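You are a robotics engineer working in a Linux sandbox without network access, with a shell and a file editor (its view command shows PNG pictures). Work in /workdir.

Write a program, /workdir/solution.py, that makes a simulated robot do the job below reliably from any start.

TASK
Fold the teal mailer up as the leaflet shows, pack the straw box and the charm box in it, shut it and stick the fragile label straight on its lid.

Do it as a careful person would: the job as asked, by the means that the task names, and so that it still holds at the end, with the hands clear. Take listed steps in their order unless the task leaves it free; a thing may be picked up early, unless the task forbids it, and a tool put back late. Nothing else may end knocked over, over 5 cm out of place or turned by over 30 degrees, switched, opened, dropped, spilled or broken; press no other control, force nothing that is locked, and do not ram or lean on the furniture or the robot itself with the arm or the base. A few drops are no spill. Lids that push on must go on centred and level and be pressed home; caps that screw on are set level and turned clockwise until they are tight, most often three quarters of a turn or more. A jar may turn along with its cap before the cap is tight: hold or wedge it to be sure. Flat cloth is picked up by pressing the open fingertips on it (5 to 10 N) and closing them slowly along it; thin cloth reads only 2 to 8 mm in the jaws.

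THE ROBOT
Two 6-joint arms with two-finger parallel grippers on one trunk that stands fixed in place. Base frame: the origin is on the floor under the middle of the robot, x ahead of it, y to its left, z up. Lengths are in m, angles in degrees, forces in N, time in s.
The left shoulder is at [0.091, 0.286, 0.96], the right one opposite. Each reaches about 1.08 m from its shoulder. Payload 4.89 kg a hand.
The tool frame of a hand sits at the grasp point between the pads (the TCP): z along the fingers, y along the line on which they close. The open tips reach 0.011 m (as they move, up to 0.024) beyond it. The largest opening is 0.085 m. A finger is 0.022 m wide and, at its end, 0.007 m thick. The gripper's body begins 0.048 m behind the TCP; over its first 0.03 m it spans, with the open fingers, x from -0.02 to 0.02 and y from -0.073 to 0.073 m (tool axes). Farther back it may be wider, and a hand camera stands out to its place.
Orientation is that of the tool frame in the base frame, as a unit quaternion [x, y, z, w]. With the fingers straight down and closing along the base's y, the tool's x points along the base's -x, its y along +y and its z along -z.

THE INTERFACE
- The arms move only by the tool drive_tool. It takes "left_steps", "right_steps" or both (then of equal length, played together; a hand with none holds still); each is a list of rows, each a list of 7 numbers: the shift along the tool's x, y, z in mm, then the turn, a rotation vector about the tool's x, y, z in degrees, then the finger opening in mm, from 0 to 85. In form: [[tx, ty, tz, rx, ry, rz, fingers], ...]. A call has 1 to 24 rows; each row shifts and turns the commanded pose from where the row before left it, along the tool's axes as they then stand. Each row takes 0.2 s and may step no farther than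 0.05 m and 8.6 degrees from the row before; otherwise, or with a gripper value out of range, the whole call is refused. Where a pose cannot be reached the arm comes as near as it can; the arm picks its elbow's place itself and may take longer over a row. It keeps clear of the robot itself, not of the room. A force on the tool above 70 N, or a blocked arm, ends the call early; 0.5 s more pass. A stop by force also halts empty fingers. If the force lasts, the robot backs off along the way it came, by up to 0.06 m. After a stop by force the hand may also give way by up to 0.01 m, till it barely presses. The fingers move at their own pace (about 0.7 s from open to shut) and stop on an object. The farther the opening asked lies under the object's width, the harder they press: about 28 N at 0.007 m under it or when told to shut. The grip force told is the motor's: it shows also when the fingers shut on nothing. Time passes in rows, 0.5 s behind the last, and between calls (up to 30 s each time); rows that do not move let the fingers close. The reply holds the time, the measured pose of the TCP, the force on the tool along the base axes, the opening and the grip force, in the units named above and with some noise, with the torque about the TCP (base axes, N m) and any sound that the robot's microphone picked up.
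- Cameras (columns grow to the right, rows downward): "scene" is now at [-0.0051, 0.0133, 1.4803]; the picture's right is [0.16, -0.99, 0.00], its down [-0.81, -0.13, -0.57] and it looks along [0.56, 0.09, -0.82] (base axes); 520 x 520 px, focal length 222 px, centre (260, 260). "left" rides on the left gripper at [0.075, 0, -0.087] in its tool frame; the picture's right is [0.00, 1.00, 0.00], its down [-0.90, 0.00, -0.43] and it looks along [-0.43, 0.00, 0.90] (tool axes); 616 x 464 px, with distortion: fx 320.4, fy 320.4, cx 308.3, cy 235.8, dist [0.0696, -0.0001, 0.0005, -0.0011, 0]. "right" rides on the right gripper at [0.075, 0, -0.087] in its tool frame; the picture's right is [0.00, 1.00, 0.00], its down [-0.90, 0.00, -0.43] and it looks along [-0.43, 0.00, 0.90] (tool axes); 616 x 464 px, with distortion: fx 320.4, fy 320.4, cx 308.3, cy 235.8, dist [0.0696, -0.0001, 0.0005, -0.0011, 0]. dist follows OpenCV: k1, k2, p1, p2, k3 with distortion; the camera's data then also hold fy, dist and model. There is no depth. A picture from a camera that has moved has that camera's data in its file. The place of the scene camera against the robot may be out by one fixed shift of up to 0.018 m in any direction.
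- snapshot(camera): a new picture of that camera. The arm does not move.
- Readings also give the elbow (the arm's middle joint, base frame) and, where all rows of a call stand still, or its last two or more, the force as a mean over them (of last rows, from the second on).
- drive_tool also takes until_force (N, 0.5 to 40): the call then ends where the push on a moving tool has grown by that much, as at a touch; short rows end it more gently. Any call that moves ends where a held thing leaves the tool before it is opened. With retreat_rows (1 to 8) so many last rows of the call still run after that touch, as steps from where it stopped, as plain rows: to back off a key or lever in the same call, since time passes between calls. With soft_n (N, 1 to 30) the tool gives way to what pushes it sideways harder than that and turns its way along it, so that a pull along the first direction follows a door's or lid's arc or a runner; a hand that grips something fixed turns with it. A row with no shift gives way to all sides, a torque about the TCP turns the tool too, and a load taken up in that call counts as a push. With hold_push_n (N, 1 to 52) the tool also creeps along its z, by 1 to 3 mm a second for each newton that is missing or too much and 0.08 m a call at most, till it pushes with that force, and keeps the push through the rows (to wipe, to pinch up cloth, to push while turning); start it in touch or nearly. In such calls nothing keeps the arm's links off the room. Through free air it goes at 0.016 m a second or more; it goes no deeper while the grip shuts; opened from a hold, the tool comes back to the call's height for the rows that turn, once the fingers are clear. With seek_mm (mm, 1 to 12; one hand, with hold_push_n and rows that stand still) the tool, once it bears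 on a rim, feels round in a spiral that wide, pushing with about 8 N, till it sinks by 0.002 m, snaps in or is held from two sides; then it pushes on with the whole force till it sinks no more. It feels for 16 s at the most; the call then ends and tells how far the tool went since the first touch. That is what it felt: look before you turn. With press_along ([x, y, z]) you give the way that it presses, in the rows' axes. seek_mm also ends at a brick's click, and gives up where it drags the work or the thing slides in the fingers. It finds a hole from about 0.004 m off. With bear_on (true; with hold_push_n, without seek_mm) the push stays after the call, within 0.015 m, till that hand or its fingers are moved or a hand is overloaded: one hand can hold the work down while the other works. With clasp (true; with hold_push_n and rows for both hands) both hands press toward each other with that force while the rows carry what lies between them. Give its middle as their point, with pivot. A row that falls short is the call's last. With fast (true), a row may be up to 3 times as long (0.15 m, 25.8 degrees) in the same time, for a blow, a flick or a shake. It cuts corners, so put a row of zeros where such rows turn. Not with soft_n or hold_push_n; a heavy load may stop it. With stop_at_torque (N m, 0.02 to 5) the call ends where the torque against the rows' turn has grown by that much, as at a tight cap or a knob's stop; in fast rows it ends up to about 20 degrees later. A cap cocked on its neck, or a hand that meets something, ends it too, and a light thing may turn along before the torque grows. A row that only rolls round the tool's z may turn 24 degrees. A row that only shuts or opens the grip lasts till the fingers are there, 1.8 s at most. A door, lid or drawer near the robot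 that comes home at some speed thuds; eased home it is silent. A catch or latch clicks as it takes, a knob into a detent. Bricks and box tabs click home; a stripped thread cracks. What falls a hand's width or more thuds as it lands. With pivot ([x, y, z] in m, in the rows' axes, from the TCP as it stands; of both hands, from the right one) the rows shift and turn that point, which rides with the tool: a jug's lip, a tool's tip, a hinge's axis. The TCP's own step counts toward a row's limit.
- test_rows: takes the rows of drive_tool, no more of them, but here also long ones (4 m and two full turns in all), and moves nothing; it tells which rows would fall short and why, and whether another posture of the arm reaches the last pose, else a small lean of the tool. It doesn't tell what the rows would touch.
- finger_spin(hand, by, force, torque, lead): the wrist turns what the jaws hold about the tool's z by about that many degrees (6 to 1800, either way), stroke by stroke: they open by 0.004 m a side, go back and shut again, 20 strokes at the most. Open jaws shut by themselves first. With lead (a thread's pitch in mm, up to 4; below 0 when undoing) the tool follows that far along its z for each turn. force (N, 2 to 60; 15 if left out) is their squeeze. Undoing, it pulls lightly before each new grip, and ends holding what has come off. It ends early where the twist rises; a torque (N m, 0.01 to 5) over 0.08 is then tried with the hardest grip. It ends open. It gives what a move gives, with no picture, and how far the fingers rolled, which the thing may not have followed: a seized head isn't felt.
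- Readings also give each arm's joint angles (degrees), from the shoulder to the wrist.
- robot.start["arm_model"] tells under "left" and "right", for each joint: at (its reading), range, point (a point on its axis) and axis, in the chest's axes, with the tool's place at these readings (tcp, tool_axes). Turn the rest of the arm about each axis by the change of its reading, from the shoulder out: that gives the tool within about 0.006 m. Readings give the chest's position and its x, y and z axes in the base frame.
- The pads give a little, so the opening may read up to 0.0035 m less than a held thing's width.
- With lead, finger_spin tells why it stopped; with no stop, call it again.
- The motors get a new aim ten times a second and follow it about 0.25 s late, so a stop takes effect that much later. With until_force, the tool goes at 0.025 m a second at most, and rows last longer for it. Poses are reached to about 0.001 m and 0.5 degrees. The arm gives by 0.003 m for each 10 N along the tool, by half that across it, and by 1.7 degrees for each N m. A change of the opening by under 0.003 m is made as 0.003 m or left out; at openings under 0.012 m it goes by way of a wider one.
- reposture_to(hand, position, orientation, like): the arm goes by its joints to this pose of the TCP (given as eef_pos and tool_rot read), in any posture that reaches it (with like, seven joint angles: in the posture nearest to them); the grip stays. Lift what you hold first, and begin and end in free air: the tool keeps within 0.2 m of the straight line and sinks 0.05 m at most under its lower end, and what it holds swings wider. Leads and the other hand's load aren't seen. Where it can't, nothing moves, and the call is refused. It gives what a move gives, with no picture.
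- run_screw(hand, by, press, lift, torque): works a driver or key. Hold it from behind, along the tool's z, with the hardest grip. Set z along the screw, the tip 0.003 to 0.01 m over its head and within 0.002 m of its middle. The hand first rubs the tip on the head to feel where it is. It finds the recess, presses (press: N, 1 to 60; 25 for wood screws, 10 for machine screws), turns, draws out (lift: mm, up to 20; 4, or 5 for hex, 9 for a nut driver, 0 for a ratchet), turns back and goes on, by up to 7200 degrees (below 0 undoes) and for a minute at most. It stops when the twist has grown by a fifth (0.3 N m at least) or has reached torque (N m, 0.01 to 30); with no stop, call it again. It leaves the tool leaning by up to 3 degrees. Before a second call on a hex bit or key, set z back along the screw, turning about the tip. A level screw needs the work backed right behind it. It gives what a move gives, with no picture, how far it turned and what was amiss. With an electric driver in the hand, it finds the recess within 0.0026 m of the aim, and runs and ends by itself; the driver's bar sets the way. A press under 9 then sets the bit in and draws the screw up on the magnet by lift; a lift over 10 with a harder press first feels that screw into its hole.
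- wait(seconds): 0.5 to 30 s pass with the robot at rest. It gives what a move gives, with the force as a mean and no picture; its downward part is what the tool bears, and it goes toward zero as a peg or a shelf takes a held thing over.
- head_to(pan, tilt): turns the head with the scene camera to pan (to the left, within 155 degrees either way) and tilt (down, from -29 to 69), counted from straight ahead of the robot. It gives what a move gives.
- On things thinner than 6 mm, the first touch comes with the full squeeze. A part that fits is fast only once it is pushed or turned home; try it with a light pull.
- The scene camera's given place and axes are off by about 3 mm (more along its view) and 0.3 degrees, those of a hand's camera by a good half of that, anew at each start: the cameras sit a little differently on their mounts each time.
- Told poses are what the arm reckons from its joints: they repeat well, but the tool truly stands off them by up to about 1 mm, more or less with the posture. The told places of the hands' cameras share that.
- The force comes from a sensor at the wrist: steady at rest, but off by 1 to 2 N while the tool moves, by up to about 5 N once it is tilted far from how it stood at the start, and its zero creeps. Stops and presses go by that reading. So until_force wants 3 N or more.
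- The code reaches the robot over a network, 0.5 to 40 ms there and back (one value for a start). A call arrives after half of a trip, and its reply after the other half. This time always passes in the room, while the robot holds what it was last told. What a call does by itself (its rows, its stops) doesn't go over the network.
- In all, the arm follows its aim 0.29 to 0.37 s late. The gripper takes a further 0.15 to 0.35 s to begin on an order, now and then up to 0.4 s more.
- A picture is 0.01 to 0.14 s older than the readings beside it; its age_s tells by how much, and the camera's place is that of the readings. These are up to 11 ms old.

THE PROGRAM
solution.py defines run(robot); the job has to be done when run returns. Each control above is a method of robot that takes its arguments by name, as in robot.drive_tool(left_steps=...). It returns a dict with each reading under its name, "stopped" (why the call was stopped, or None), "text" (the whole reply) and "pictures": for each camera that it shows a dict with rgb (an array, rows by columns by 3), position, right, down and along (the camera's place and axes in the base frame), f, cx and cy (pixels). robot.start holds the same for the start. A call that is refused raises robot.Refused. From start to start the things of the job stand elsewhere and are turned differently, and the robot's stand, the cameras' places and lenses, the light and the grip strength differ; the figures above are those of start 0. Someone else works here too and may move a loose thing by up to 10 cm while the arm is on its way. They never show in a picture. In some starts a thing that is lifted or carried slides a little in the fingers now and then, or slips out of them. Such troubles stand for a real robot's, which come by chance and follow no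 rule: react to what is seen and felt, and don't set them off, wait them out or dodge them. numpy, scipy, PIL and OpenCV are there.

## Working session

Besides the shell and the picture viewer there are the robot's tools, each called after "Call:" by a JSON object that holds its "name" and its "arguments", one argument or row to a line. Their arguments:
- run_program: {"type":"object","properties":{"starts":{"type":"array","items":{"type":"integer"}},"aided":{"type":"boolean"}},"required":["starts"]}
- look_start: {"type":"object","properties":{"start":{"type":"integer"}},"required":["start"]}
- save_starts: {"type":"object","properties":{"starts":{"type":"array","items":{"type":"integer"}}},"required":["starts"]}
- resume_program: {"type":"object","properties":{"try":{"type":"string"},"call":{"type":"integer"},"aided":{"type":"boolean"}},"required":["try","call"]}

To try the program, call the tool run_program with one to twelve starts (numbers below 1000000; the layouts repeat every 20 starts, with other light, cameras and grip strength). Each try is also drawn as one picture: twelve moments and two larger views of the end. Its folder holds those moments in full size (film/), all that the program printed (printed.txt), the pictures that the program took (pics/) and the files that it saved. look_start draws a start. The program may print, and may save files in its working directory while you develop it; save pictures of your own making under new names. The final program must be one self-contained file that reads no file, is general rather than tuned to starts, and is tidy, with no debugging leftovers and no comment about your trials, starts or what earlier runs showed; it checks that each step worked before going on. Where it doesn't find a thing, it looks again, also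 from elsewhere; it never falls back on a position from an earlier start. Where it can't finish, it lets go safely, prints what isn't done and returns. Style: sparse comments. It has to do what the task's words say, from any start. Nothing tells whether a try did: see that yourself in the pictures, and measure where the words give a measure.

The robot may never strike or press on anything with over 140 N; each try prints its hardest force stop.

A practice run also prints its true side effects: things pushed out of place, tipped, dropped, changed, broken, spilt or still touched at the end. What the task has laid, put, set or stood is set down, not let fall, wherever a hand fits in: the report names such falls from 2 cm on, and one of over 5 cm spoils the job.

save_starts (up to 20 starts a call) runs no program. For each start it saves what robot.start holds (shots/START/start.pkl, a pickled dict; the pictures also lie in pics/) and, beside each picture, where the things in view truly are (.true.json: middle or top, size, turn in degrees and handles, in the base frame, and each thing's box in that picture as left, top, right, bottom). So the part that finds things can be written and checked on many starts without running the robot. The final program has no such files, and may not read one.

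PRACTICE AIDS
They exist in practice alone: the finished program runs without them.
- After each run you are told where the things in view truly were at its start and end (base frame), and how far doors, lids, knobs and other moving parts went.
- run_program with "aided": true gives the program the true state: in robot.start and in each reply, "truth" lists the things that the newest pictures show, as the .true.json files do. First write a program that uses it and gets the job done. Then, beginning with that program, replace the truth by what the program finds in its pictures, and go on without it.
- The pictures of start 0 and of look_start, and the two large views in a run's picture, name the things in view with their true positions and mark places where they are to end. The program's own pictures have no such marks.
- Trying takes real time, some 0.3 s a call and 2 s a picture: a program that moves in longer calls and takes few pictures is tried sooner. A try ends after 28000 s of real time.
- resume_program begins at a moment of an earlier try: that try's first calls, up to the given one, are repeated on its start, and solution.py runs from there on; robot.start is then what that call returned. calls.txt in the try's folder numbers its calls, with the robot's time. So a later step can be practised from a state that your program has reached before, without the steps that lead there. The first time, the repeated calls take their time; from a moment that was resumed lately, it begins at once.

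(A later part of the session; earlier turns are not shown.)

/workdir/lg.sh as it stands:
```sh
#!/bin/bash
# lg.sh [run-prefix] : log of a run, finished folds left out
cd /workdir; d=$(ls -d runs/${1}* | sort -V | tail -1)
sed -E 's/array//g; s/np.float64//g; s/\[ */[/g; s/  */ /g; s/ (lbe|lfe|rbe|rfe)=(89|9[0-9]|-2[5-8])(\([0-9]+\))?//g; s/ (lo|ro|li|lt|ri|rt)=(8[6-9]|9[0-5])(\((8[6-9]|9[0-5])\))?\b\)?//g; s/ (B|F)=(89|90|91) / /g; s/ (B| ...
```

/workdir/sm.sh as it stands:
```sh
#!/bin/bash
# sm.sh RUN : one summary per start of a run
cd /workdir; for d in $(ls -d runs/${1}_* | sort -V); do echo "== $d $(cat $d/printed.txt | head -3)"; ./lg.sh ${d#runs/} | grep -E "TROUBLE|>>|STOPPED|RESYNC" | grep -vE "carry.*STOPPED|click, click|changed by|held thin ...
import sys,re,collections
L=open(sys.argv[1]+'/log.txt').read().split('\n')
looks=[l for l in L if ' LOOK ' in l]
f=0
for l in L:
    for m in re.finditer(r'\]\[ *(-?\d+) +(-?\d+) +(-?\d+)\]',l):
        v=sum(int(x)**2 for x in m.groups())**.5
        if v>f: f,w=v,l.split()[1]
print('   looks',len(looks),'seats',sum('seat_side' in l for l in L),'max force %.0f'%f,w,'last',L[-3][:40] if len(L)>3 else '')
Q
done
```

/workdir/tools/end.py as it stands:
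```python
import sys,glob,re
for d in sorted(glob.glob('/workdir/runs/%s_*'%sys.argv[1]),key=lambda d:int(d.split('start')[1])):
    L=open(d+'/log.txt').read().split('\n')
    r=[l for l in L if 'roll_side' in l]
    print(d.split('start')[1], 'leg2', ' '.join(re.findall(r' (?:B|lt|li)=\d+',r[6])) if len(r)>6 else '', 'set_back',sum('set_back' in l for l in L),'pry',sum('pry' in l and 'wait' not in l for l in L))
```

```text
truly, parts that move: teal mailer right front ear turns from 90 (shut) to 0 (open) degrees: -0 at the start, -11.5 to 163.6 on the way, 89.6 at the end; teal mailer right outer wall turns from 90 (shut) to 0 (open) degrees: 0 at the start, -0.1 to 90.5 on the way, 89.6 at the end; teal mailer right wall top turns from 90 (shut) to 0 (open) degrees: 0 at the start, -0.3 to 98.1 on the way, 93.3 at the end; teal mailer right inner wall turns from 90 (shut) to 0 (open) degrees: 0 at the start, 0 to 110.2 on the way, 86 at the end; teal mailer right back ear turns from 90 (shut) to 0 (open) degrees: 0 at the start, -61.8 to 166 on the way, 89.6 at the end; teal mailer front wall turns from 90 (shut) to 0 (open) degrees: 0 at the start, 0 to 140.5 on the way, 89.4 at the end; teal mailer back wall turns from 90 (shut) to 0 (open) degrees: -0 at the start, -0 to 157.3 on the way, 90.6 at the end; teal mailer right lid wing turns from 90 (shut) to 0 (open) degrees: 0 at the start, 0 to 168.4 on the way, 98.9 at the end

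start 82: the program ran to its end; ended at 661 s after 329 calls; force stops 0; side effects: none; picture: runs/087_start82/film.png
truly, at the start (base frame, m): teal mailer middle [0.711, 0.032, 0.741], turned -53.0 degrees; straw box middle [0.717, 0.426, 0.749], turned -75.0 degrees; teal mailer inside top [0.714, 0.035, 0.743], turned -53.0 degrees; charm box middle [0.816, 0.376, 0.75], turned -94.0 degrees; fragile label middle [0.786, -0.31, 0.815], turned -91.0 degrees; teal mailer right front ear middle [0.714, -0.134, 0.741], turned to -0.0 degrees (shut 90.0, open 0.0); teal mailer front wall middle [0.632, -0.027, 0.741], turned to 0.0 degrees (shut 90.0, open 0.0); teal mailer right outer wall middle [0.796, -0.081, 0.741], turned to 0.0 degrees (shut 90.0, open 0.0); teal mailer right wall top middle [0.817, -0.109, 0.741], turned to 0.0 degrees (shut 90.0, open 0.0); teal mailer left front ear middle [0.552, 0.082, 0.741], turned to -0.0 degrees (shut 90.0, open 0.0); teal mailer right inner wall middle [0.838, -0.138, 0.741], turned to 0.0 degrees (shut 90.0, open 0.0); label feeder middle [0.824, -0.311, 0.777], turned -91.0 degrees; teal mailer left inner wall middle [0.584, 0.202, 0.741], turned to 0.0 degrees (shut 90.0, open 0.0); teal mailer left wall top middle [0.605, 0.174, 0.741], turned to 0.0 degrees (shut 90.0, open 0.0); teal mailer left back ear middle [0.709, 0.199, 0.741], turned to 0.0 degrees (shut 90.0, open 0.0); teal mailer left outer wall middle [0.627, 0.145, 0.741], turned to 0.0 degrees (shut 90.0, open 0.0)
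truly, at the end (base frame, m): fragile label middle [0.667, 0.043, 0.806], turned -89.0 degrees; teal mailer right wall top middle [0.671, -0.042, 0.806], turned to 93.3 degrees (shut 90.0, open 0.0); teal mailer left wall top middle [0.666, 0.168, 0.806], turned to 91.5 degrees (shut 90.0, open 0.0); teal mailer right outer wall middle [0.671, -0.046, 0.774], turned to 89.6 degrees (shut 90.0, open 0.0); teal mailer left outer wall middle [0.665, 0.171, 0.774], turned to 89.6 degrees (shut 90.0, open 0.0); teal mailer right lid wing middle [0.671, -0.03, 0.78], turned to 99.0 degrees (shut 90.0, open 0.0); teal mailer right inner wall middle [0.671, -0.039, 0.774], turned to 86.1 degrees (shut 90.0, open 0.0); teal mailer left lid wing middle [0.666, 0.156, 0.78], turned to 97.9 degrees (shut 90.0, open 0.0); teal mailer left inner wall middle [0.666, 0.164, 0.774], turned to 87.9 degrees (shut 90.0, open 0.0); teal mailer lid middle [0.669, 0.063, 0.804], turned to 91.5 degrees (shut 90.0, open 0.0); teal mailer front wall middle [0.602, 0.061, 0.774], turned to 89.7 degrees (shut 90.0, open 0.0); teal mailer tuck flap middle [0.605, 0.061, 0.773], turned to 88.1 degrees (shut 90.0, open 0.0); teal mailer back wall middle [0.734, 0.064, 0.774], turned to 90.6 degrees (shut 90.0, open 0.0); label feeder middle [0.824, -0.311, 0.777], turned -91.0 degrees
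truly, parts that move: teal mailer right front ear turns from 90 (shut) to 0 (open) degrees: -0 at the start, -8.2 to 163.6 on the way, 89.6 at the end; teal mailer front wall turns from 90 (shut) to 0 (open) degrees: 0 at the start, 0 to 138.9 on the way, 89.7 at the end; teal mailer right outer wall turns from 90 (shut) to 0 (open) degrees: 0 at the start, -0.1 to 90.5 on the way, 89.6 at the end; teal mailer right wall top turns from 90 (shut) to 0 (open) degrees: 0 at the start, -0.3 to 98.7 on the way, 93.3 at the end; teal mailer left front ear turns from 90 (shut) to 0 (open) degrees: -0 at the start, -8.2 to 163.8 on the way, 89.6 at the end; teal mailer right inner wall turns from 90 (shut) to 0 (open) degrees: 0 at the start, 0 to 110.9 on the way, 86.1 at the end; teal mailer left inner wall turns from 90 (shut) to 0 (open) degrees: 0 at the start, 0 to 109.8 on the way, 87.9 at the end; teal mailer left wall top turns from 90 (shut) to 0 (open) degrees: 0 at the start, 0 to 98 on the way, 91.5 at the end

start 83: the program ran to its end; ended at 703 s after 366 calls; force stops 0; side effects: none; picture: runs/087_start83/film.png
truly, at the start (base frame, m): teal mailer middle [0.591, 0.001, 0.741], turned -119.0 degrees; straw box middle [0.566, 0.287, 0.749], turned -103.0 degrees; teal mailer inside top [0.594, -0.001, 0.743], turned -119.0 degrees; charm box middle [0.653, 0.298, 0.75], turned -100.0 degrees; fragile label middle [0.638, -0.398, 0.815], turned -97.0 degrees; teal mailer left front ear middle [0.57, 0.166, 0.741], turned to -0.0 degrees (shut 90.0, open 0.0); label feeder middle [0.676, -0.403, 0.777], turned -97.0 degrees; teal mailer right back ear middle [0.612, -0.164, 0.741], turned to 0.0 degrees (shut 90.0, open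 0.0); teal mailer right inner wall middle [0.489, -0.185, 0.741], turned to 0.0 degrees (shut 90.0, open 0.0); teal mailer right wall top middle [0.506, -0.154, 0.741], turned to 0.0 degrees (shut 90.0, open 0.0); teal mailer right lid wing middle [0.706, -0.2, 0.741], turned to 0.0 degrees (shut 90.0, open 0.0); teal mailer right outer wall middle [0.523, -0.123, 0.741], turned to 0.0 degrees (shut 90.0, open 0.0); teal mailer left wall top middle [0.676, 0.156, 0.741], turned to 0.0 degrees (shut 90.0, open 0.0); teal mailer left inner wall middle [0.693, 0.187, 0.741], turned to 0.0 degrees (shut 90.0, open 0.0); teal mailer left outer wall middle [0.659, 0.125, 0.741], turned to 0.0 degrees (shut 90.0, open 0.0); teal mailer front wall middle [0.504, 0.049, 0.741], turned to 0.0 degrees (shut 90.0, open 0.0)
truly, at the end (base frame, m): fragile label middle [0.521, -0.063, 0.806], turned -88.0 degrees; teal mailer right wall top middle [0.524, -0.151, 0.806], turned to 92.8 degrees (shut 90.0, open 0.0); teal mailer left wall top middle [0.515, 0.059, 0.806], turned to 92.0 degrees (shut 90.0, open 0.0); teal mailer right outer wall middle [0.525, -0.155, 0.774], turned to 89.6 degrees (shut 90.0, open 0.0); teal mailer left outer wall middle [0.515, 0.062, 0.774], turned to 89.6 degrees (shut 90.0, open 0.0); teal mailer right lid wing middle [0.524, -0.139, 0.78], turned to 98.5 degrees (shut 90.0, open 0.0); teal mailer right inner wall middle [0.524, -0.147, 0.774], turned to 86.5 degrees (shut 90.0, open 0.0); teal mailer left lid wing middle [0.516, 0.047, 0.78], turned to 99.9 degrees (shut 90.0, open 0.0); teal mailer left inner wall middle [0.516, 0.055, 0.774], turned to 87.4 degrees (shut 90.0, open 0.0); teal mailer lid middle [0.521, -0.046, 0.804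], turned to 91.5 degrees (shut 90.0, open 0.0); teal mailer front wall middle [0.453, -0.049, 0.774], turned to 89.4 degrees (shut 90.0, open 0.0); teal mailer tuck flap middle [0.456, -0.049, 0.773], turned to 88.1 degrees (shut 90.0, open 0.0); teal mailer back wall middle [0.586, -0.043, 0.774], turned to 90.6 degrees (shut 90.0, open 0.0); label feeder middle [0.676, -0.402, 0.777], turned -97.0 degrees
truly, parts that move: teal mailer left front ear turns from 90 (shut) to 0 (open) degrees: -0 at the start, -8.3 to 164.1 on the way, 89.6 at the end; teal mailer right back ear turns from 90 (shut) to 0 (open) degrees: 0 at the start, -60.6 to 166.3 on the way, 89.6 at the end; teal mailer right inner wall turns from 90 (shut) to 0 (open) degrees: 0 at the start, 0 to 110.9 on the way, 86.5 at the end; teal mailer right wall top turns from 90 (shut) to 0 (open) degrees: 0 at the start, -0.2 to 97.9 on the way, 92.8 at the end; teal mailer right lid wing turns from 90 (shut) to 0 (open) degrees: 0 at the start, 0 to 167.3 on the way, 98.5 at the end; teal mailer right outer wall turns from 90 (shut) to 0 (open) degrees: 0 at the start, -0.1 to 90.5 on the way, 89.6 at the end; teal mailer left wall top turns from 90 (shut) to 0 (open) degrees: 0 at the start, 0 to 98.9 on the way, 92 at the end; teal mailer left inner wall turns from 90 (shut) to 0 (open) degrees: 0 at the start, 0 to 110.8 on the way, 87.4 at the end

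start 84: the program ran to its end; ended at 742 s after 372 calls; force stops 0; side effects: none; picture: runs/087_start84/film.png
truly, at the start (base frame, m): teal mailer middle [0.634, 0.023, 0.741], turned -63.0 degrees; straw box middle [0.635, 0.314, 0.749], turned -94.0 degrees; teal mailer inside top [0.637, 0.025, 0.743], turned -63.0 degrees; charm box middle [0.715, 0.318, 0.75], turned -95.0 degrees; fragile label middle [0.678, -0.409, 0.815], turned -104.0 degrees; teal mailer right front ear middle [0.609, -0.142, 0.741], turned to -0.0 degrees (shut 90.0, open 0.0); teal mailer right wall top middle [0.715, -0.134, 0.741], turned to 0.0 degrees (shut 90.0, open 0.0); teal mailer right inner wall middle [0.731, -0.165, 0.741], turned to 0.0 degrees (shut 90.0, open 0.0); teal mailer right outer wall middle [0.699, -0.102, 0.741], turned to 0.0 degrees (shut 90.0, open 0.0); teal mailer left inner wall middle [0.536, 0.211, 0.741], turned to 0.0 degrees (shut 90.0, open 0.0); teal mailer front wall middle [0.546, -0.022, 0.741], turned to 0.0 degrees (shut 90.0, open 0.0); teal mailer left wall top middle [0.552, 0.18, 0.741], turned to 0.0 degrees (shut 90.0, open 0.0); label feeder middle [0.715, -0.418, 0.777], turned -104.0 degrees; teal mailer left back ear middle [0.658, 0.188, 0.741], turned to 0.0 degrees (shut 90.0, open 0.0); teal mailer left outer wall middle [0.569, 0.148, 0.741], turned to 0.0 degrees (shut 90.0, open 0.0); teal mailer right back ear middle [0.783, -0.052, 0.741], turned to 0.0 degrees (shut 90.0, open 0.0)
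truly, at the end (base frame, m): fragile label middle [0.572, -0.068, 0.806], turned -90.0 degrees; teal mailer right wall top middle [0.572, -0.153, 0.806], turned to 92.5 degrees (shut 90.0, open 0.0); teal mailer left wall top middle [0.569, 0.057, 0.806], turned to 91.4 degrees (shut 90.0, open 0.0); teal mailer right outer wall middle [0.573, -0.157, 0.774], turned to 89.6 degrees (shut 90.0, open 0.0); teal mailer left outer wall middle [0.569, 0.06, 0.774], turned to 89.6 degrees (shut 90.0, open 0.0); teal mailer right lid wing middle [0.573, -0.141, 0.78], turned to 100.4 degrees (shut 90.0, open 0.0); teal mailer right inner wall middle [0.572, -0.149, 0.774], turned to 86.9 degrees (shut 90.0, open 0.0); teal mailer left lid wing middle [0.57, 0.045, 0.78], turned to 99.7 degrees (shut 90.0, open 0.0); teal mailer left inner wall middle [0.569, 0.053, 0.774], turned to 88.0 degrees (shut 90.0, open 0.0); teal mailer lid middle [0.572, -0.048, 0.804], turned to 91.5 degrees (shut 90.0, open 0.0); teal mailer front wall middle [0.504, -0.049, 0.774], turned to 89.5 degrees (shut 90.0, open 0.0); teal mailer tuck flap middle [0.507, -0.049, 0.773], turned to 88.1 degrees (shut 90.0, open 0.0); teal mailer back wall middle [0.637, -0.047, 0.774], turned to 90.6 degrees (shut 90.0, open 0.0); label feeder middle [0.715, -0.418, 0.777], turned -104.0 degrees
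truly, parts that move: teal mailer right front ear turns from 90 (shut) to 0 (open) degrees: -0 at the start, -10.5 to 163.8 on the way, 89.6 at the end; teal mailer right wall top turns from 90 (shut) to 0 (open) degrees: 0 at the start, -0.3 to 98.5 on the way, 92.5 at the end; teal mailer right inner wall turns from 90 (shut) to 0 (open) degrees: 0 at the start, 0 to 110.4 on the way, 86.9 at the end; teal mailer right outer wall turns from 90 (shut) to 0 (open) degrees: 0 at the start, 0 to 90.6 on the way, 89.6 at the end; teal mailer left inner wall turns from 90 (shut) to 0 (open) degrees: 0 at the start, 0 to 109.8 on the way, 88 at the end; teal mailer front wall turns from 90 (shut) to 0 (open) degrees: 0 at the start, 0 to 140 on the way, 89.5 at the end; teal mailer left wall top turns from 90 (shut) to 0 (open) degrees: 0 at the start, 0 to 98.7 on the way, 91.4 at the end; teal mailer left back ear turns from 90 (shut) to 0 (open) degrees: 0 at the start, -64.2 to 167.8 on the way, 89.6 at the end

start 85: the program ran to its end; ended at 707 s after 355 calls; force stops 0; side effects: none; picture: runs/087_start85/film.png
truly, at the start (base frame, m): teal mailer middle [0.706, 0.031, 0.741], turned -64.0 degrees; straw box middle [0.68, 0.402, 0.749], turned -81.0 degrees; teal mailer inside top [0.71, 0.033, 0.743], turned -64.0 degrees; charm box middle [0.793, 0.376, 0.75], turned -118.0 degrees; fragile label middle [0.747, -0.333, 0.815], turned -86.0 degrees; teal mailer front wall middle [0.617, -0.012, 0.741], turned to 0.0 degrees (shut 90.0, open 0.0); teal mailer right front ear middle [0.677, -0.133, 0.741], turned to -0.0 degrees (shut 90.0, open 0.0); teal mailer right outer wall middle [0.768, -0.096, 0.741], turned to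 0.0 degrees (shut 90.0, open 0.0); teal mailer left front ear middle [0.559, 0.11, 0.741], turned to -0.0 degrees (shut 90.0, open 0.0); teal mailer left inner wall middle [0.613, 0.222, 0.741], turned to 0.0 degrees (shut 90.0, open 0.0); teal mailer left back ear middle [0.735, 0.195, 0.741], turned to 0.0 degrees (shut 90.0, open 0.0); teal mailer right wall top middle [0.783, -0.128, 0.741], turned to 0.0 degrees (shut 90.0, open 0.0); teal mailer left wall top middle [0.629, 0.19, 0.741], turned to 0.0 degrees (shut 90.0, open 0.0); teal mailer right inner wall middle [0.799, -0.16, 0.741], turned to 0.0 degrees (shut 90.0, open 0.0); teal mailer left lid wing middle [0.831, 0.227, 0.741], turned to 0.0 degrees (shut 90.0, open 0.0); teal mailer left outer wall middle [0.644, 0.158, 0.741], turned to 0.0 degrees (shut 90.0, open 0.0)
truly, at the end (base frame, m): fragile label middle [0.614, 0.007, 0.806], turned -93.0 degrees; teal mailer right wall top middle [0.612, -0.078, 0.806], turned to 91.6 degrees (shut 90.0, open 0.0); teal mailer left wall top middle [0.621, 0.132, 0.806], turned to 91.4 degrees (shut 90.0, open 0.0); teal mailer right outer wall middle [0.611, -0.082, 0.774], turned to 89.6 degrees (shut 90.0, open 0.0); teal mailer left outer wall middle [0.621, 0.135, 0.774], turned to 89.6 degrees (shut 90.0, open 0.0); teal mailer right lid wing middle [0.612, -0.067, 0.78], turned to 98.2 degrees (shut 90.0, open 0.0); teal mailer right inner wall middle [0.612, -0.075, 0.774], turned to 87.8 degrees (shut 90.0, open 0.0); teal mailer left lid wing middle [0.621, 0.12, 0.78], turned to 98.7 degrees (shut 90.0, open 0.0); teal mailer left inner wall middle [0.621, 0.128, 0.774], turned to 88.0 degrees (shut 90.0, open 0.0); teal mailer lid middle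 [0.617, 0.027, 0.804], turned to 91.5 degrees (shut 90.0, open 0.0); teal mailer front wall middle [0.549, 0.03, 0.774], turned to 89.4 degrees (shut 90.0, open 0.0); teal mailer tuck flap middle [0.553, 0.029, 0.773], turned to 88.1 degrees (shut 90.0, open 0.0); teal mailer back wall middle [0.682, 0.024, 0.774], turned to 90.6 degrees (shut 90.0, open 0.0); label feeder middle [0.785, -0.33, 0.777], turned -86.0 degrees
truly, parts that move: teal mailer front wall turns from 90 (shut) to 0 (open) degrees: 0 at the start, 0 to 138.7 on the way, 89.4 at the end; teal mailer right front ear turns from 90 (shut) to 0 (open) degrees: -0 at the start, -7.9 to 164.3 on the way, 89.6 at the end; teal mailer right outer wall turns from 90 (shut) to 0 (open) degrees: 0 at the start, -0.1 to 90.5 on the way, 89.6 at the end; teal mailer left front ear turns from 90 (shut) to 0 (open) degrees: -0 at the start, -7.9 to 162.6 on the way, 89.6 at the end; teal mailer left inner wall turns from 90 (shut) to 0 (open) degrees: 0 at the start, -0.1 to 112.6 on the way, 88 at the end; teal mailer left back ear turns from 90 (shut) to 0 (open) degrees: 0 at the start, -62.3 to 165.5 on the way, 89.6 at the end; teal mailer right wall top turns from 90 (shut) to 0 (open) degrees: 0 at the start, -0.3 to 98.7 on the way, 91.6 at the end; teal mailer left wall top turns from 90 (shut) to 0 (open) degrees: 0 at the start, -0.1 to 96.8 on the way, 91.4 at the end

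start 86: the program ran to its end; ended at 712 s after 367 calls; force stops 0; side effects: none; picture: runs/087_start86/film.png
truly, at the start (base frame, m): teal mailer middle [0.547, -0.01, 0.741], turned -60.0 degrees; straw box middle [0.523, 0.354, 0.749], turned -92.0 degrees; teal mailer inside top [0.55, -0.008, 0.743], turned -60.0 degrees; charm box middle [0.628, 0.352, 0.75], turned -81.0 degrees; fragile label middle [0.578, -0.358, 0.815], turned -76.0 degrees; teal mailer right front ear middle [0.529, -0.176, 0.741], turned to -0.0 degrees (shut 90.0, open 0.0); teal mailer right outer wall middle [0.617, -0.132, 0.741], turned to 0.0 degrees (shut 90.0, open 0.0); teal mailer right wall top middle [0.635, -0.163, 0.741], turned to 0.0 degrees (shut 90.0, open 0.0); teal mailer left lid wing middle [0.658, 0.194, 0.741], turned to 0.0 degrees (shut 90.0, open 0.0); teal mailer right inner wall middle [0.652, -0.194, 0.741], turned to 0.0 degrees (shut 90.0, open 0.0); label feeder middle [0.615, -0.349, 0.777], turned -76.0 degrees; teal mailer front wall middle [0.461, -0.059, 0.741], turned to 0.0 degrees (shut 90.0, open 0.0); teal t-shirt middle [0.753, 0.539, 0.772], its own corners (two of the hem, then the upper outer ends) [[0.674, 0.535, 0.741], [0.746, 0.543, 0.741], [0.802, 0.441, 0.741], [0.698, 0.616, 0.741]], the middle of its top edge [0.837, 0.516, 0.745], 20% lying open; teal mailer left back ear middle [0.564, 0.156, 0.741], turned to 0.0 degrees (shut 90.0, open 0.0); teal mailer right back ear middle [0.699, -0.078, 0.741], turned to 0.0 degrees (shut 90.0, open 0.0); teal mailer tuck flap middle [0.798, 0.135, 0.741], turned to -0.0 degrees (shut 90.0, open 0.0)
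truly, at the end (base frame, m): fragile label middle [0.475, 0.001, 0.806], turned -87.0 degrees; teal mailer left wall top middle [0.465, 0.124, 0.806], turned to 91.8 degrees (shut 90.0, open 0.0); teal mailer right wall top middle [0.479, -0.086, 0.806], turned to 93.3 degrees (shut 90.0, open 0.0); teal mailer left outer wall middle [0.465, 0.127, 0.774], turned to 89.6 degrees (shut 90.0, open 0.0); teal mailer right outer wall middle [0.479, -0.09, 0.774], turned to 89.6 degrees (shut 90.0, open 0.0); teal mailer left lid wing middle [0.467, 0.112, 0.78], turned to 99.1 degrees (shut 90.0, open 0.0); teal mailer left inner wall middle [0.466, 0.12, 0.774], turned to 87.5 degrees (shut 90.0, open 0.0); teal mailer right lid wing middle [0.479, -0.075, 0.78], turned to 97.1 degrees (shut 90.0, open 0.0); teal mailer right inner wall middle [0.479, -0.082, 0.774], turned to 86.1 degrees (shut 90.0, open 0.0); teal mailer lid middle [0.473, 0.019, 0.804], turned to 91.5 degrees (shut 90.0, open 0.0); teal mailer front wall middle [0.406, 0.014, 0.774], turned to 89.4 degrees (shut 90.0, open 0.0); teal mailer tuck flap middle [0.409, 0.015, 0.773], turned to 88.1 degrees (shut 90.0, open 0.0); label feeder middle [0.615, -0.349, 0.777], turned -76.0 degrees; teal mailer back wall middle [0.538, 0.023, 0.774], turned to 90.6 degrees (shut 90.0, open 0.0)
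truly, parts that move: teal mailer right front ear turns from 90 (shut) to 0 (open) degrees: -0 at the start, -9.6 to 164.2 on the way, 89.6 at the end; teal mailer right outer wall turns from 90 (shut) to 0 (open) degrees: 0 at the start, -0.1 to 90.5 on the way, 89.6 at the end; teal mailer right wall top turns from 90 (shut) to 0 (open) degrees: 0 at the start, -0.3 to 98.1 on the way, 93.3 at the end; teal mailer left lid wing turns from 90 (shut) to 0 (open) degrees: 0 at the start, -0.3 to 168.2 on the way, 99.1 at the end; teal mailer right inner wall turns from 90 (shut) to 0 (open) degrees: 0 at the start, 0 to 110.5 on the way, 86.1 at the end; teal mailer front wall turns from 90 (shut) to 0 (open) degrees: 0 at the start, 0 to 139.5 on the way, 89.4 at the end; teal mailer left back ear turns from 90 (shut) to 0 (open) degrees: 0 at the start, -64.1 to 165.2 on the way, 89.6 at the end; teal mailer right back ear turns from 90 (shut) to 0 (open) degrees: 0 at the start, -64.1 to 164.2 on the way, 89.6 at the end

start 87: the program ran to its end; ended at 677 s after 330 calls; force stops 0; side effects: none; picture: runs/087_start87/film.png
truly, at the start (base frame, m): teal mailer middle [0.768, -0.139, 0.741], turned -23.0 degrees; straw box middle [0.66, 0.31, 0.749], turned -90.0 degrees; teal mailer inside top [0.77, -0.135, 0.743], turned -23.0 degrees; charm box middle [0.77, 0.29, 0.75], turned -90.0 degrees; fragile label middle [0.722, -0.41, 0.815], turned -90.0 degrees; label feeder middle [0.76, -0.41, 0.777], turned -90.0 degrees; teal mailer left lid wing middle [0.733, 0.09, 0.741], turned to 0.0 degrees (shut 90.0, open 0.0); teal mailer left back ear middle [0.682, 0.004, 0.741], turned to 0.0 degrees (shut 90.0, open 0.0);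 teal mailer front wall middle [0.73, -0.23, 0.741], turned to 0.0 degrees (shut 90.0, open 0.0); teal mailer tuck flap middle [0.881, 0.128, 0.741], turned to -0.0 degrees (shut 90.0, open 0.0); teal mailer lid middle [0.844, 0.042, 0.741], turned to 0.0 degrees (shut 90.0, open 0.0); teal mailer right front ear middle [0.854, -0.282, 0.741], turned to -0.0 degrees (shut 90.0, open 0.0); teal mailer left inner wall middle [0.573, -0.056, 0.741], turned to 0.0 degrees (shut 90.0, open 0.0); teal mailer left wall top middle [0.605, -0.07, 0.741], turned to 0.0 degrees (shut 90.0, open 0.0); teal mailer left front ear middle [0.606, -0.177, 0.741], turned to -0.0 degrees (shut 90.0, open 0.0); teal mailer back wall middle [0.807, -0.048, 0.741], turned to -0.0 degrees (shut 90.0, open 0.0)
truly, at the end (base frame, m): fragile label middle [0.618, -0.054, 0.806], turned -89.0 degrees; teal mailer right wall top middle [0.621, -0.142, 0.806], turned to 93.5 degrees (shut 90.0, open 0.0); teal mailer left wall top middle [0.611, 0.068, 0.806], turned to 92.2 degrees (shut 90.0, open 0.0); teal mailer right outer wall middle [0.621, -0.145, 0.774], turned to 89.6 degrees (shut 90.0, open 0.0); teal mailer left outer wall middle [0.611, 0.072, 0.774], turned to 89.6 degrees (shut 90.0, open 0.0); teal mailer right lid wing middle [0.621, -0.129, 0.78], turned to 100.1 degrees (shut 90.0, open 0.0); teal mailer left lid wing middle [0.612, 0.057, 0.78], turned to 98.8 degrees (shut 90.0, open 0.0); teal mailer right inner wall middle [0.621, -0.138, 0.774], turned to 85.8 degrees (shut 90.0, open 0.0); teal mailer left inner wall middle [0.611, 0.065, 0.774], turned to 87.2 degrees (shut 90.0, open 0.0); teal mailer lid middle [0.617, -0.037, 0.804], turned to 91.5 degrees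 (shut 90.0, open 0.0); teal mailer front wall middle [0.549, -0.04, 0.774], turned to 89.4 degrees (shut 90.0, open 0.0); teal mailer tuck flap middle [0.553, -0.04, 0.773], turned to 88.1 degrees (shut 90.0, open 0.0); teal mailer back wall middle [0.682, -0.034, 0.774], turned to 90.6 degrees (shut 90.0, open 0.0); label feeder middle [0.76, -0.41, 0.777], turned -90.0 degrees
truly, parts that move: teal mailer left lid wing turns from 90 (shut) to 0 (open) degrees: 0 at the start, 0 to 167.7 on the way, 98.8 at the end; teal mailer left back ear turns from 90 (shut) to 0 (open) degrees: 0 at the start, -59.1 to 167.2 on the way, 89.6 at the end; teal mailer front wall turns from 90 (shut) to 0 (open) degrees: 0 at the start, 0 to 139.1 on the way, 89.4 at the end; teal mailer tuck flap turns from 90 (shut) to 0 (open) degrees: -0 at the start, -0 to 115.1 on the way, 88.1 at the end; teal mailer lid turns from 90 (shut) to 0 (open) degrees: 0 at the start, -1.5 to 91.5 on the way, 91.5 at the end; teal mailer right front ear turns from 90 (shut) to 0 (open) degrees: -0 at the start, -8.7 to 163.7 on the way, 89.6 at the end; teal mailer left inner wall turns from 90 (shut) to 0 (open) degrees: 0 at the start, 0 to 110.6 on the way, 87.2 at the end; teal mailer left wall top turns from 90 (shut) to 0 (open) degrees: 0 at the start, 0 to 98 on the way, 92.2 at the end

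start 88: the program ran to its end; ended at 649 s after 329 calls; force stops 0; side effects: none; picture: runs/087_start88/film.png
truly, at the start (base frame, m): teal mailer middle [0.696, -0.021, 0.741], turned -52.0 degrees; straw box middle [0.665, 0.379, 0.749], turned -69.0 degrees; teal mailer inside top [0.699, -0.018, 0.743], turned -52.0 degrees; charm box middle [0.787, 0.348, 0.75], turned -104.0 degrees; fragile label middle [0.724, -0.361, 0.815], turned -66.0 degrees; teal mailer left lid wing middle [0.778, 0.197, 0.741], turned to 0.0 degrees (shut 90.0, open 0.0); teal mailer front wall middle [0.618, -0.081, 0.741], turned to 0.0 degrees (shut 90.0, open 0.0); teal mailer right front ear middle [0.702, -0.187, 0.741], turned to -0.0 degrees (shut 90.0, open 0.0); teal mailer left back ear middle [0.69, 0.146, 0.741], turned to 0.0 degrees (shut 90.0, open 0.0); teal t-shirt middle [0.903, 0.539, 0.772], its own corners (two of the hem, then the upper outer ends) [[0.824, 0.535, 0.741], [0.896, 0.543, 0.741], [0.952, 0.441, 0.741], [0.848, 0.616, 0.741]], the middle of its top edge [0.987, 0.516, 0.745], 20% lying open; teal mailer right outer wall middle [0.783, -0.132, 0.741], turned to 0.0 degrees (shut 90.0, open 0.0); teal mailer left front ear middle [0.536, 0.026, 0.741], turned to -0.0 degrees (shut 90.0, open 0.0); teal mailer right wall top middle [0.805, -0.16, 0.741], turned to 0.0 degrees (shut 90.0, open 0.0); teal mailer left inner wall middle [0.566, 0.147, 0.741], turned to 0.0 degrees (shut 90.0, open 0.0); label feeder middle [0.759, -0.346, 0.777], turned -66.0 degrees; teal mailer left wall top middle [0.588, 0.119, 0.741], turned to 0.0 degrees (shut 90.0, open 0.0)
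truly, at the end (base frame, m): fragile label middle [0.621, 0.014, 0.806], turned -89.0 degrees; teal mailer right wall top middle [0.621, -0.073, 0.806], turned to 93.3 degrees (shut 90.0, open 0.0); teal mailer left wall top middle [0.618, 0.137, 0.806], turned to 92.0 degrees (shut 90.0, open 0.0); teal mailer right outer wall middle [0.621, -0.077, 0.774], turned to 89.6 degrees (shut 90.0, open 0.0); teal mailer left outer wall middle [0.618, 0.14, 0.774], turned to 89.6 degrees (shut 90.0, open 0.0); teal mailer right lid wing middle [0.622, -0.062, 0.78], turned to 98.5 degrees (shut 90.0, open 0.0); teal mailer right inner wall middle [0.621, -0.07, 0.774], turned to 86.1 degrees (shut 90.0, open 0.0); teal mailer left lid wing middle [0.618, 0.125, 0.78], turned to 99.1 degrees (shut 90.0, open 0.0); teal mailer left inner wall middle [0.618, 0.133, 0.774], turned to 87.4 degrees (shut 90.0, open 0.0); teal mailer lid middle [0.62, 0.032, 0.804], turned to 91.5 degrees (shut 90.0, open 0.0); teal mailer front wall middle [0.553, 0.031, 0.774], turned to 89.7 degrees (shut 90.0, open 0.0); teal mailer tuck flap middle [0.556, 0.031, 0.773], turned to 88.1 degrees (shut 90.0, open 0.0); teal mailer back wall middle [0.686, 0.033, 0.774], turned to 90.6 degrees (shut 90.0, open 0.0); label feeder middle [0.759, -0.346, 0.777], turned -66.0 degrees
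truly, parts that move: teal mailer left lid wing turns from 90 (shut) to 0 (open) degrees: 0 at the start, 0 to 168.5 on the way, 99.1 at the end; teal mailer front wall turns from 90 (shut) to 0 (open) degrees: 0 at the start, 0 to 139.9 on the way, 89.7 at the end; teal mailer right front ear turns from 90 (shut) to 0 (open) degrees: -0 at the start, -10.3 to 164 on the way, 89.6 at the end; teal mailer left back ear turns from 90 (shut) to 0 (open) degrees: 0 at the start, -55.2 to 166.6 on the way, 89.6 at the end; teal mailer right outer wall turns from 90 (shut) to 0 (open) degrees: 0 at the start, -0.1 to 90.5 on the way, 89.6 at the end; teal mailer left front ear turns from 90 (shut) to 0 (open) degrees: -0 at the start, -10.3 to 163.7 on the way, 89.6 at the end; teal mailer right wall top turns from 90 (shut) to 0 (open) degrees: 0 at the start, -0.3 to 98.2 on the way, 93.3 at the end; teal mailer left inner wall turns from 90 (shut) to 0 (open) degrees: 0 at the start, 0 to 109.3 on the way, 87.4 at the end

start 89: the program ran to its end; ended at 672 s after 335 calls; force stops 0; side effects: none; picture: runs/087_start89/film.png
truly, at the start (base frame, m): teal mailer middle [0.671, 0.025, 0.741], turned -83.0 degrees; straw box middle [0.688, 0.37, 0.749], turned -77.0 degrees; teal mailer inside top [0.675, 0.026, 0.743], turned -83.0 degrees; charm box middle [0.789, 0.32, 0.75], turned -86.0 degrees; fragile label middle [0.742, -0.39, 0.815], turned -83.0 degrees; teal mailer left inner wall middle [0.646, 0.236, 0.741], turned to 0.0 degrees (shut 90.0, open 0.0); teal mailer right wall top middle [0.692, -0.151, 0.741], turned to 0.0 degrees (shut 90.0, open 0.0); teal mailer right outer wall middle [0.687, -0.115, 0.741], turned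 to 0.0 degrees (shut 90.0, open 0.0); teal mailer right front ear middle [0.59, -0.12, 0.741], turned to -0.0 degrees (shut 90.0, open 0.0); teal mailer right inner wall middle [0.696, -0.186, 0.741], turned to 0.0 degrees (shut 90.0, open 0.0); teal mailer left wall top middle [0.65, 0.201, 0.741], turned to 0.0 degrees (shut 90.0, open 0.0); teal mailer left front ear middle [0.558, 0.148, 0.741], turned to -0.0 degrees (shut 90.0, open 0.0); teal mailer left outer wall middle [0.655, 0.165, 0.741], turned to 0.0 degrees (shut 90.0, open 0.0); teal mailer right back ear middle [0.784, -0.098, 0.741], turned to 0.0 degrees (shut 90.0, open 0.0); teal mailer front wall middle [0.573, 0.014, 0.741], turned to 0.0 degrees (shut 90.0, open 0.0); teal mailer left back ear middle [0.752, 0.17, 0.741], turned to 0.0 degrees (shut 90.0, open 0.0)
truly, at the end (base frame, m): fragile label middle [0.616, -0.031, 0.806], turned -87.0 degrees; teal mailer right wall top middle [0.621, -0.118, 0.806], turned to 93.1 degrees (shut 90.0, open 0.0); teal mailer left wall top middle [0.61, 0.092, 0.806], turned to 92.0 degrees (shut 90.0, open 0.0); teal mailer right outer wall middle [0.621, -0.121, 0.774], turned to 89.6 degrees (shut 90.0, open 0.0); teal mailer left outer wall middle [0.609, 0.095, 0.774], turned to 89.6 degrees (shut 90.0, open 0.0); teal mailer right lid wing middle [0.621, -0.106, 0.78], turned to 99.5 degrees (shut 90.0, open 0.0); teal mailer right inner wall middle [0.621, -0.114, 0.774], turned to 86.3 degrees (shut 90.0, open 0.0); teal mailer left lid wing middle [0.611, 0.08, 0.78], turned to 98.4 degrees (shut 90.0, open 0.0); teal mailer left inner wall middle [0.61, 0.088, 0.774], turned to 87.3 degrees (shut 90.0, open 0.0); teal mailer lid middle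 [0.616, -0.013, 0.804], turned to 91.5 degrees (shut 90.0, open 0.0); teal mailer front wall middle [0.549, -0.016, 0.774], turned to 89.4 degrees (shut 90.0, open 0.0); teal mailer tuck flap middle [0.552, -0.016, 0.773], turned to 88.1 degrees (shut 90.0, open 0.0); teal mailer back wall middle [0.681, -0.009, 0.774], turned to 90.6 degrees (shut 90.0, open 0.0); label feeder middle [0.78, -0.386, 0.777], turned -83.0 degrees
truly, parts that move: teal mailer left inner wall turns from 90 (shut) to 0 (open) degrees: 0 at the start, 0 to 110.4 on the way, 87.3 at the end; teal mailer right wall top turns from 90 (shut) to 0 (open) degrees: 0 at the start, -0.2 to 98.4 on the way, 93.1 at the end; teal mailer right outer wall turns from 90 (shut) to 0 (open) degrees: 0 at the start, -0.1 to 90.5 on the way, 89.6 at the end; teal mailer right front ear turns from 90 (shut) to 0 (open) degrees: -0 at the start, -7.9 to 163.7 on the way, 89.6 at the end; teal mailer right inner wall turns from 90 (shut) to 0 (open) degrees: 0 at the start, 0 to 111.2 on the way, 86.3 at the end; teal mailer left wall top turns from 90 (shut) to 0 (open) degrees: 0 at the start, 0 to 98.8 on the way, 92 at the end; teal mailer left front ear turns from 90 (shut) to 0 (open) degrees: -0 at the start, -7.9 to 162.7 on the way, 89.6 at the end; teal mailer left outer wall turns from 90 (shut) to 0 (open) degrees: 0 at the start, -0.1 to 90.6 on the way, 89.6 at the end

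start 90: the program ran to its end; ended at 678 s after 344 calls; force stops 0; side effects: none; picture: runs/087_start90/film.png
truly, at the start (base frame, m): teal mailer middle [0.615, 0.034, 0.741], turned -86.0 degrees; straw box middle [0.575, 0.396, 0.749], turned -69.0 degrees; teal mailer inside top [0.619, 0.034, 0.743], turned -86.0 degrees; charm box middle [0.681, 0.387, 0.75], turned -96.0 degrees; fragile label middle [0.612, -0.296, 0.815], turned -103.0 degrees; label feeder middle [0.649, -0.305, 0.777], turned -103.0 degrees; teal mailer right inner wall middle [0.631, -0.178, 0.741], turned to 0.0 degrees (shut 90.0, open 0.0); teal mailer right wall top middle [0.629, -0.142, 0.741], turned to 0.0 degrees (shut 90.0, open 0.0); teal mailer right outer wall middle [0.626, -0.107, 0.741], turned to 0.0 degrees (shut 90.0, open 0.0); teal mailer right back ear middle [0.723, -0.093, 0.741], turned to 0.0 degrees (shut 90.0, open 0.0); teal mailer left inner wall middle [0.599, 0.246, 0.741], turned to 0.0 degrees (shut 90.0, open 0.0); teal mailer left wall top middle [0.602, 0.21, 0.741], turned to 0.0 degrees (shut 90.0, open 0.0); teal mailer right front ear middle [0.528, -0.108, 0.741], turned to -0.0 degrees (shut 90.0, open 0.0); teal mailer right lid wing middle [0.822, -0.072, 0.741], turned to 0.0 degrees (shut 90.0, open 0.0); teal mailer left outer wall middle [0.604, 0.175, 0.741], turned to 0.0 degrees (shut 90.0, open 0.0); teal mailer left front ear middle [0.507, 0.161, 0.741], turned to -0.0 degrees (shut 90.0, open 0.0)
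truly, at the end (base frame, m): fragile label middle [0.514, 0.041, 0.806], turned -90.0 degrees; teal mailer right wall top middle [0.516, -0.045, 0.806], turned to 92.8 degrees (shut 90.0, open 0.0); teal mailer left wall top middle [0.515, 0.166, 0.806], turned to 91.9 degrees (shut 90.0, open 0.0); teal mailer right outer wall middle [0.516, -0.048, 0.774], turned to 89.6 degrees (shut 90.0, open 0.0); teal mailer left outer wall middle [0.515, 0.169, 0.774], turned to 89.6 degrees (shut 90.0, open 0.0); teal mailer right lid wing middle [0.516, -0.033, 0.78], turned to 99.5 degrees (shut 90.0, open 0.0); teal mailer right inner wall middle [0.516, -0.041, 0.774], turned to 86.6 degrees (shut 90.0, open 0.0); teal mailer left lid wing middle [0.516, 0.154, 0.78], turned to 98.3 degrees (shut 90.0, open 0.0); teal mailer left inner wall middle [0.515, 0.162, 0.774], turned to 87.4 degrees (shut 90.0, open 0.0); teal mailer lid middle [0.517, 0.06, 0.804], turned to 91.5 degrees (shut 90.0, open 0.0); teal mailer front wall middle [0.449, 0.06, 0.774], turned to 89.5 degrees (shut 90.0, open 0.0); teal mailer tuck flap middle [0.452, 0.06, 0.773], turned to 88.1 degrees (shut 90.0, open 0.0); label feeder middle [0.649, -0.305, 0.777], turned -103.0 degrees; teal mailer back wall middle [0.582, 0.061, 0.774], turned to 90.6 degrees (shut 90.0, open 0.0)
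truly, parts that move: teal mailer right inner wall turns from 90 (shut) to 0 (open) degrees: 0 at the start, 0 to 110.4 on the way, 86.6 at the end; teal mailer right wall top turns from 90 (shut) to 0 (open) degrees: 0 at the start, -0.3 to 98.4 on the way, 92.8 at the end; teal mailer right outer wall turns from 90 (shut) to 0 (open) degrees: 0 at the start, -0.1 to 90.5 on the way, 89.6 at the end; teal mailer right back ear turns from 90 (shut) to 0 (open) degrees: 0 at the start, -61.7 to 168.3 on the way, 89.6 at the end; teal mailer left inner wall turns from 90 (shut) to 0 (open) degrees: 0 at the start, 0 to 111.2 on the way, 87.4 at the end; teal mailer left wall top turns from 90 (shut) to 0 (open) degrees: 0 at the start, 0 to 94.5 on the way, 91.9 at the end; teal mailer right front ear turns from 90 (shut) to 0 (open) degrees: -0 at the start, -10.9 to 162.7 on the way, 89.6 at the end; teal mailer right lid wing turns from 90 (shut) to 0 (open) degrees: 0 at the start, 0 to 169 on the way, 99.5 at the end
```

```bash
cd /workdir && ./sm.sh 087; grep -h "TROUBLE" runs/087_*/log.txt | cut -c1-220; for d in runs/087_*; do echo $d $(grep "SPOT charm" $d/log.txt | tail -1 | sed 's/array//g' | cut -c1-160); done; python3 tools/end.py 087
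```

```text
== runs/087_start74 
#88 RESYNC left [0.6 0.8 -1. ] 0.3
#140 RESYNC left [-0.3 -1.1 1. ] 0.3
#295 RESYNC left [-0.3 -0. -1.3] 0.4
   looks 25 seats 8 max force 29 fold_back:984 last #325 LOOK label_on_lid:1489 moved [-0.5 
== runs/087_start80 
#73 RESYNC right [1.6 0.4 -0.1] 0.4
#289 RESYNC left [-0.2 0.1 -1.3] 0.2
   looks 25 seats 10 max force 31 fold_back:984 last #331 LOOK label_on_lid:1489 moved [0.5 0
== runs/087_start81 
#175 RESYNC left [-1.6 0.2 -0.8] 0.6
#264 RESYNC left [-0.1 1.4 -1.2] 0.5
#286 RESYNC left [0.9 -0.9 1. ] 0.1
   looks 25 seats 9 max force 32 fold_back:984 last #328 LOOK label_on_lid:1489 moved [0.5 0
== runs/087_start82 
#73 RESYNC right [1.2 -0.4 1. ] 0.1
#108 RESYNC right [-0.5 0.5 -1.4] 0.4
#253 RESYNC left [0.2 -0. -1.6] 0.2
#299 RESYNC right [0.7 -1. 0.8] 0.3
   looks 25 seats 8 max force 31 fold_back:984 last #329 LOOK label_on_lid:1489 moved [-0.  
== runs/087_start83 
#145 RESYNC left [-0.8 -1.4 0.2] 0.3
#145 RESYNC right [-0.2 -0.3 -1. ] 0.7
#174 RESYNC left [0.2 -0.1 -0.3] 0.7
#290 RESYNC left [-1.2 -0.9 -0.5] 0.3
   looks 28 seats 14 max force 31 fold_back:984 last #366 LOOK label_on_lid:1489 moved [0.3 1
== runs/087_start84 
#128 RESYNC left [-1.6 0.2 0.7] 0.2
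#193 RESYNC left [-0.9 0.1 -1.4] 0.4
#222 TROUBLE Failed('the wall is not in the jaws') ['lock_side', 'roll_side']
#255 RESYNC right [0.9 0.4 -1.2] 0.2
#307 RESYNC left [1. 1. -0.6] 0.1
#329 RESYNC right [0.1 1.2 0.6] 0.2
#369 RESYNC left [-0.5 -1.1 1.4] 0.4
#369 RESYNC right [0.7 -1.1 0.2] 0.3
   looks 26 seats 23 max force 37 fold_back:984 last #372 LOOK label_on_lid:1489 moved [0.4 0
== runs/087_start85 
#251 RESYNC left [0.6 0.6 -1.3] 0.3
#324 RESYNC left [1.3 -0.9 -0.1] 0.5
   looks 27 seats 11 max force 34 fold_back:984 last #355 LOOK label_on_lid:1489 moved [0.8 0
== runs/087_start86 
#150 RESYNC left [-0.1 -1. 1.1] 0.4
#189 RESYNC left [-3.3 1. -1.8] 0.9
#237 TROUBLE Failed('the straw box is not in the jaws') ['move_box', 'carry']
#292 RESYNC left [-1. -0.3 -1.1] 0.4
   looks 27 seats 13 max force 33 fold_back:984 last #367 LOOK label_on_lid:1489 moved [0.3 0
== runs/087_start87 
#109 RESYNC right [-0.6 1.3 0.1] 0.5
#115 RESYNC left [-1. -0.7 0.6] 0.3
#288 RESYNC right [1.4 0.4 -0.3] 0.2
   looks 25 seats 8 max force 30 fold_back:984 last #330 LOOK label_on_lid:1489 moved [0.2 0
== runs/087_start88 
#131 RESYNC left [-0.9 0.4 1.6] 0.2
#153 RESYNC left [0.9 -0.8 1.1] 0.4
#177 RESYNC left [-0.7 0.6 -1. ] 0.3
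#249 RESYNC left [-1.5 0.6 -0.2] 0.3
#326 RESYNC left [0.4 0.1 1.7] 0.5
   looks 25 seats 8 max force 30 fold_back:984 last #329 LOOK label_on_lid:1489 moved [ 2.5 
== runs/087_start89 
#174 RESYNC left [1.4 -0.5 0.1] 0.3
#271 RESYNC left [0.1 1.2 -1.3] 0.5
#284 RESYNC right [1.1 -0.2 0.7] 0.2
   looks 25 seats 12 max force 32 fold_back:984 last #335 LOOK label_on_lid:1489 moved [2.2 0
== runs/087_start90 
#150 RESYNC left [-1.3 -0.9 -0.1] 0.3
#281 RESYNC left [-0.5 0.3 -1.3] 0.2
   looks 27 seats 9 max force 38 fold_back:984 last #344 LOOK label_on_lid:1489 moved [0.2 0
#222 TROUBLE Failed('the wall is not in the jaws') ['lock_side', 'roll_side']
#237 TROUBLE Failed('the straw box is not in the jaws') ['move_box', 'carry']
runs/087_start74 #248 SPOT charm box (([ 0.4, -17.2, 0. ]), -0.4) true (([ 0.3, -18.7, 12.5]), -0.1, 0)
runs/087_start80 #253 SPOT charm box (([ 0.3, -14.9, 0. ]), 0.5) true (([ -0.6, -14.9, 12.6]), 0.6, 0)
runs/087_start81 #249 SPOT charm box (([ 1.2, -14.6, 0. ]), -0.4) true (([ 0.9, -15.6, 12.9]), -0.5, 0)
runs/087_start82 #251 SPOT charm box (([ -0.5, -18.8, 0. ]), -0.0) true (([ -0.4, -18.7, 13.4]), -0.4, 0)
runs/087_start83 #288 SPOT charm box (([ 0.7, -15.6, 0. ]), 0.1) true (([ -0.2, -16.1, 12.9]), -0.1, 0)
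runs/087_start84 #293 SPOT charm box (([ -0.3, -19.1, 0. ]), -0.6) true (([ -0.6, -20. , 12.5]), -0.4, 0)
runs/087_start85 #276 SPOT charm box (([ -0. , -17.6, 0. ]), -0.5) true (([ -0.1, -17.6, 13. ]), -0.3, 0)
runs/087_start86 #290 SPOT charm box (([ 0.8, -16.9, 0. ]), -0.1) true (([ 0.3, -16.1, 13. ]), -0.5, 0)
runs/087_start87 #253 SPOT charm box (([ 2. , -16.8, 0. ]), -0.2) true (([ 0.7, -17.8, 13.5]), 0.2, 0)
runs/087_start88 #252 SPOT charm box (([ 2.4, -19.1, 0. ]), -0.2) true (([ 0.7, -20.8, 12.8]), -0.3, 0)
runs/087_start89 #256 SPOT charm box (([ 1.8, -15. , 0. ]), 0.7) true (([ 1.2, -14.9, 13.1]), -0.1, 0)
runs/087_start90 #267 SPOT charm box (([ 1.2, -15.1, 0. ]), -0.1) true (([ 1.6, -17.3, 13. ]), 0.3, 0)
74 leg2  B=89  li=43  lt=85 set_back 1 pry 13
80 leg2  B=86  li=56  lt=74 set_back 1 pry 14
81 leg2  B=89  li=48  lt=80 set_back 1 pry 12
82 leg2  B=89  li=40  lt=87 set_back 1 pry 14
83 leg2  B=88  li=48  lt=77 set_back 1 pry 12
84 leg2  B=89  li=45  lt=85 set_back 1 pry 13
85 leg2  B=85  li=48  lt=79 set_back 2 pry 13
86 leg2  B=85  li=58  lt=70 set_back 2 pry 13
87 leg2  B=89  li=41  lt=87 set_back 1 pry 13
88 leg2  B=89  li=40  lt=88 set_back 1 pry 13
89 leg2  B=89  li=52  lt=74 set_back 1 pry 15
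90 leg2  B=84  li=60  lt=68 set_back 3 pry 11
```

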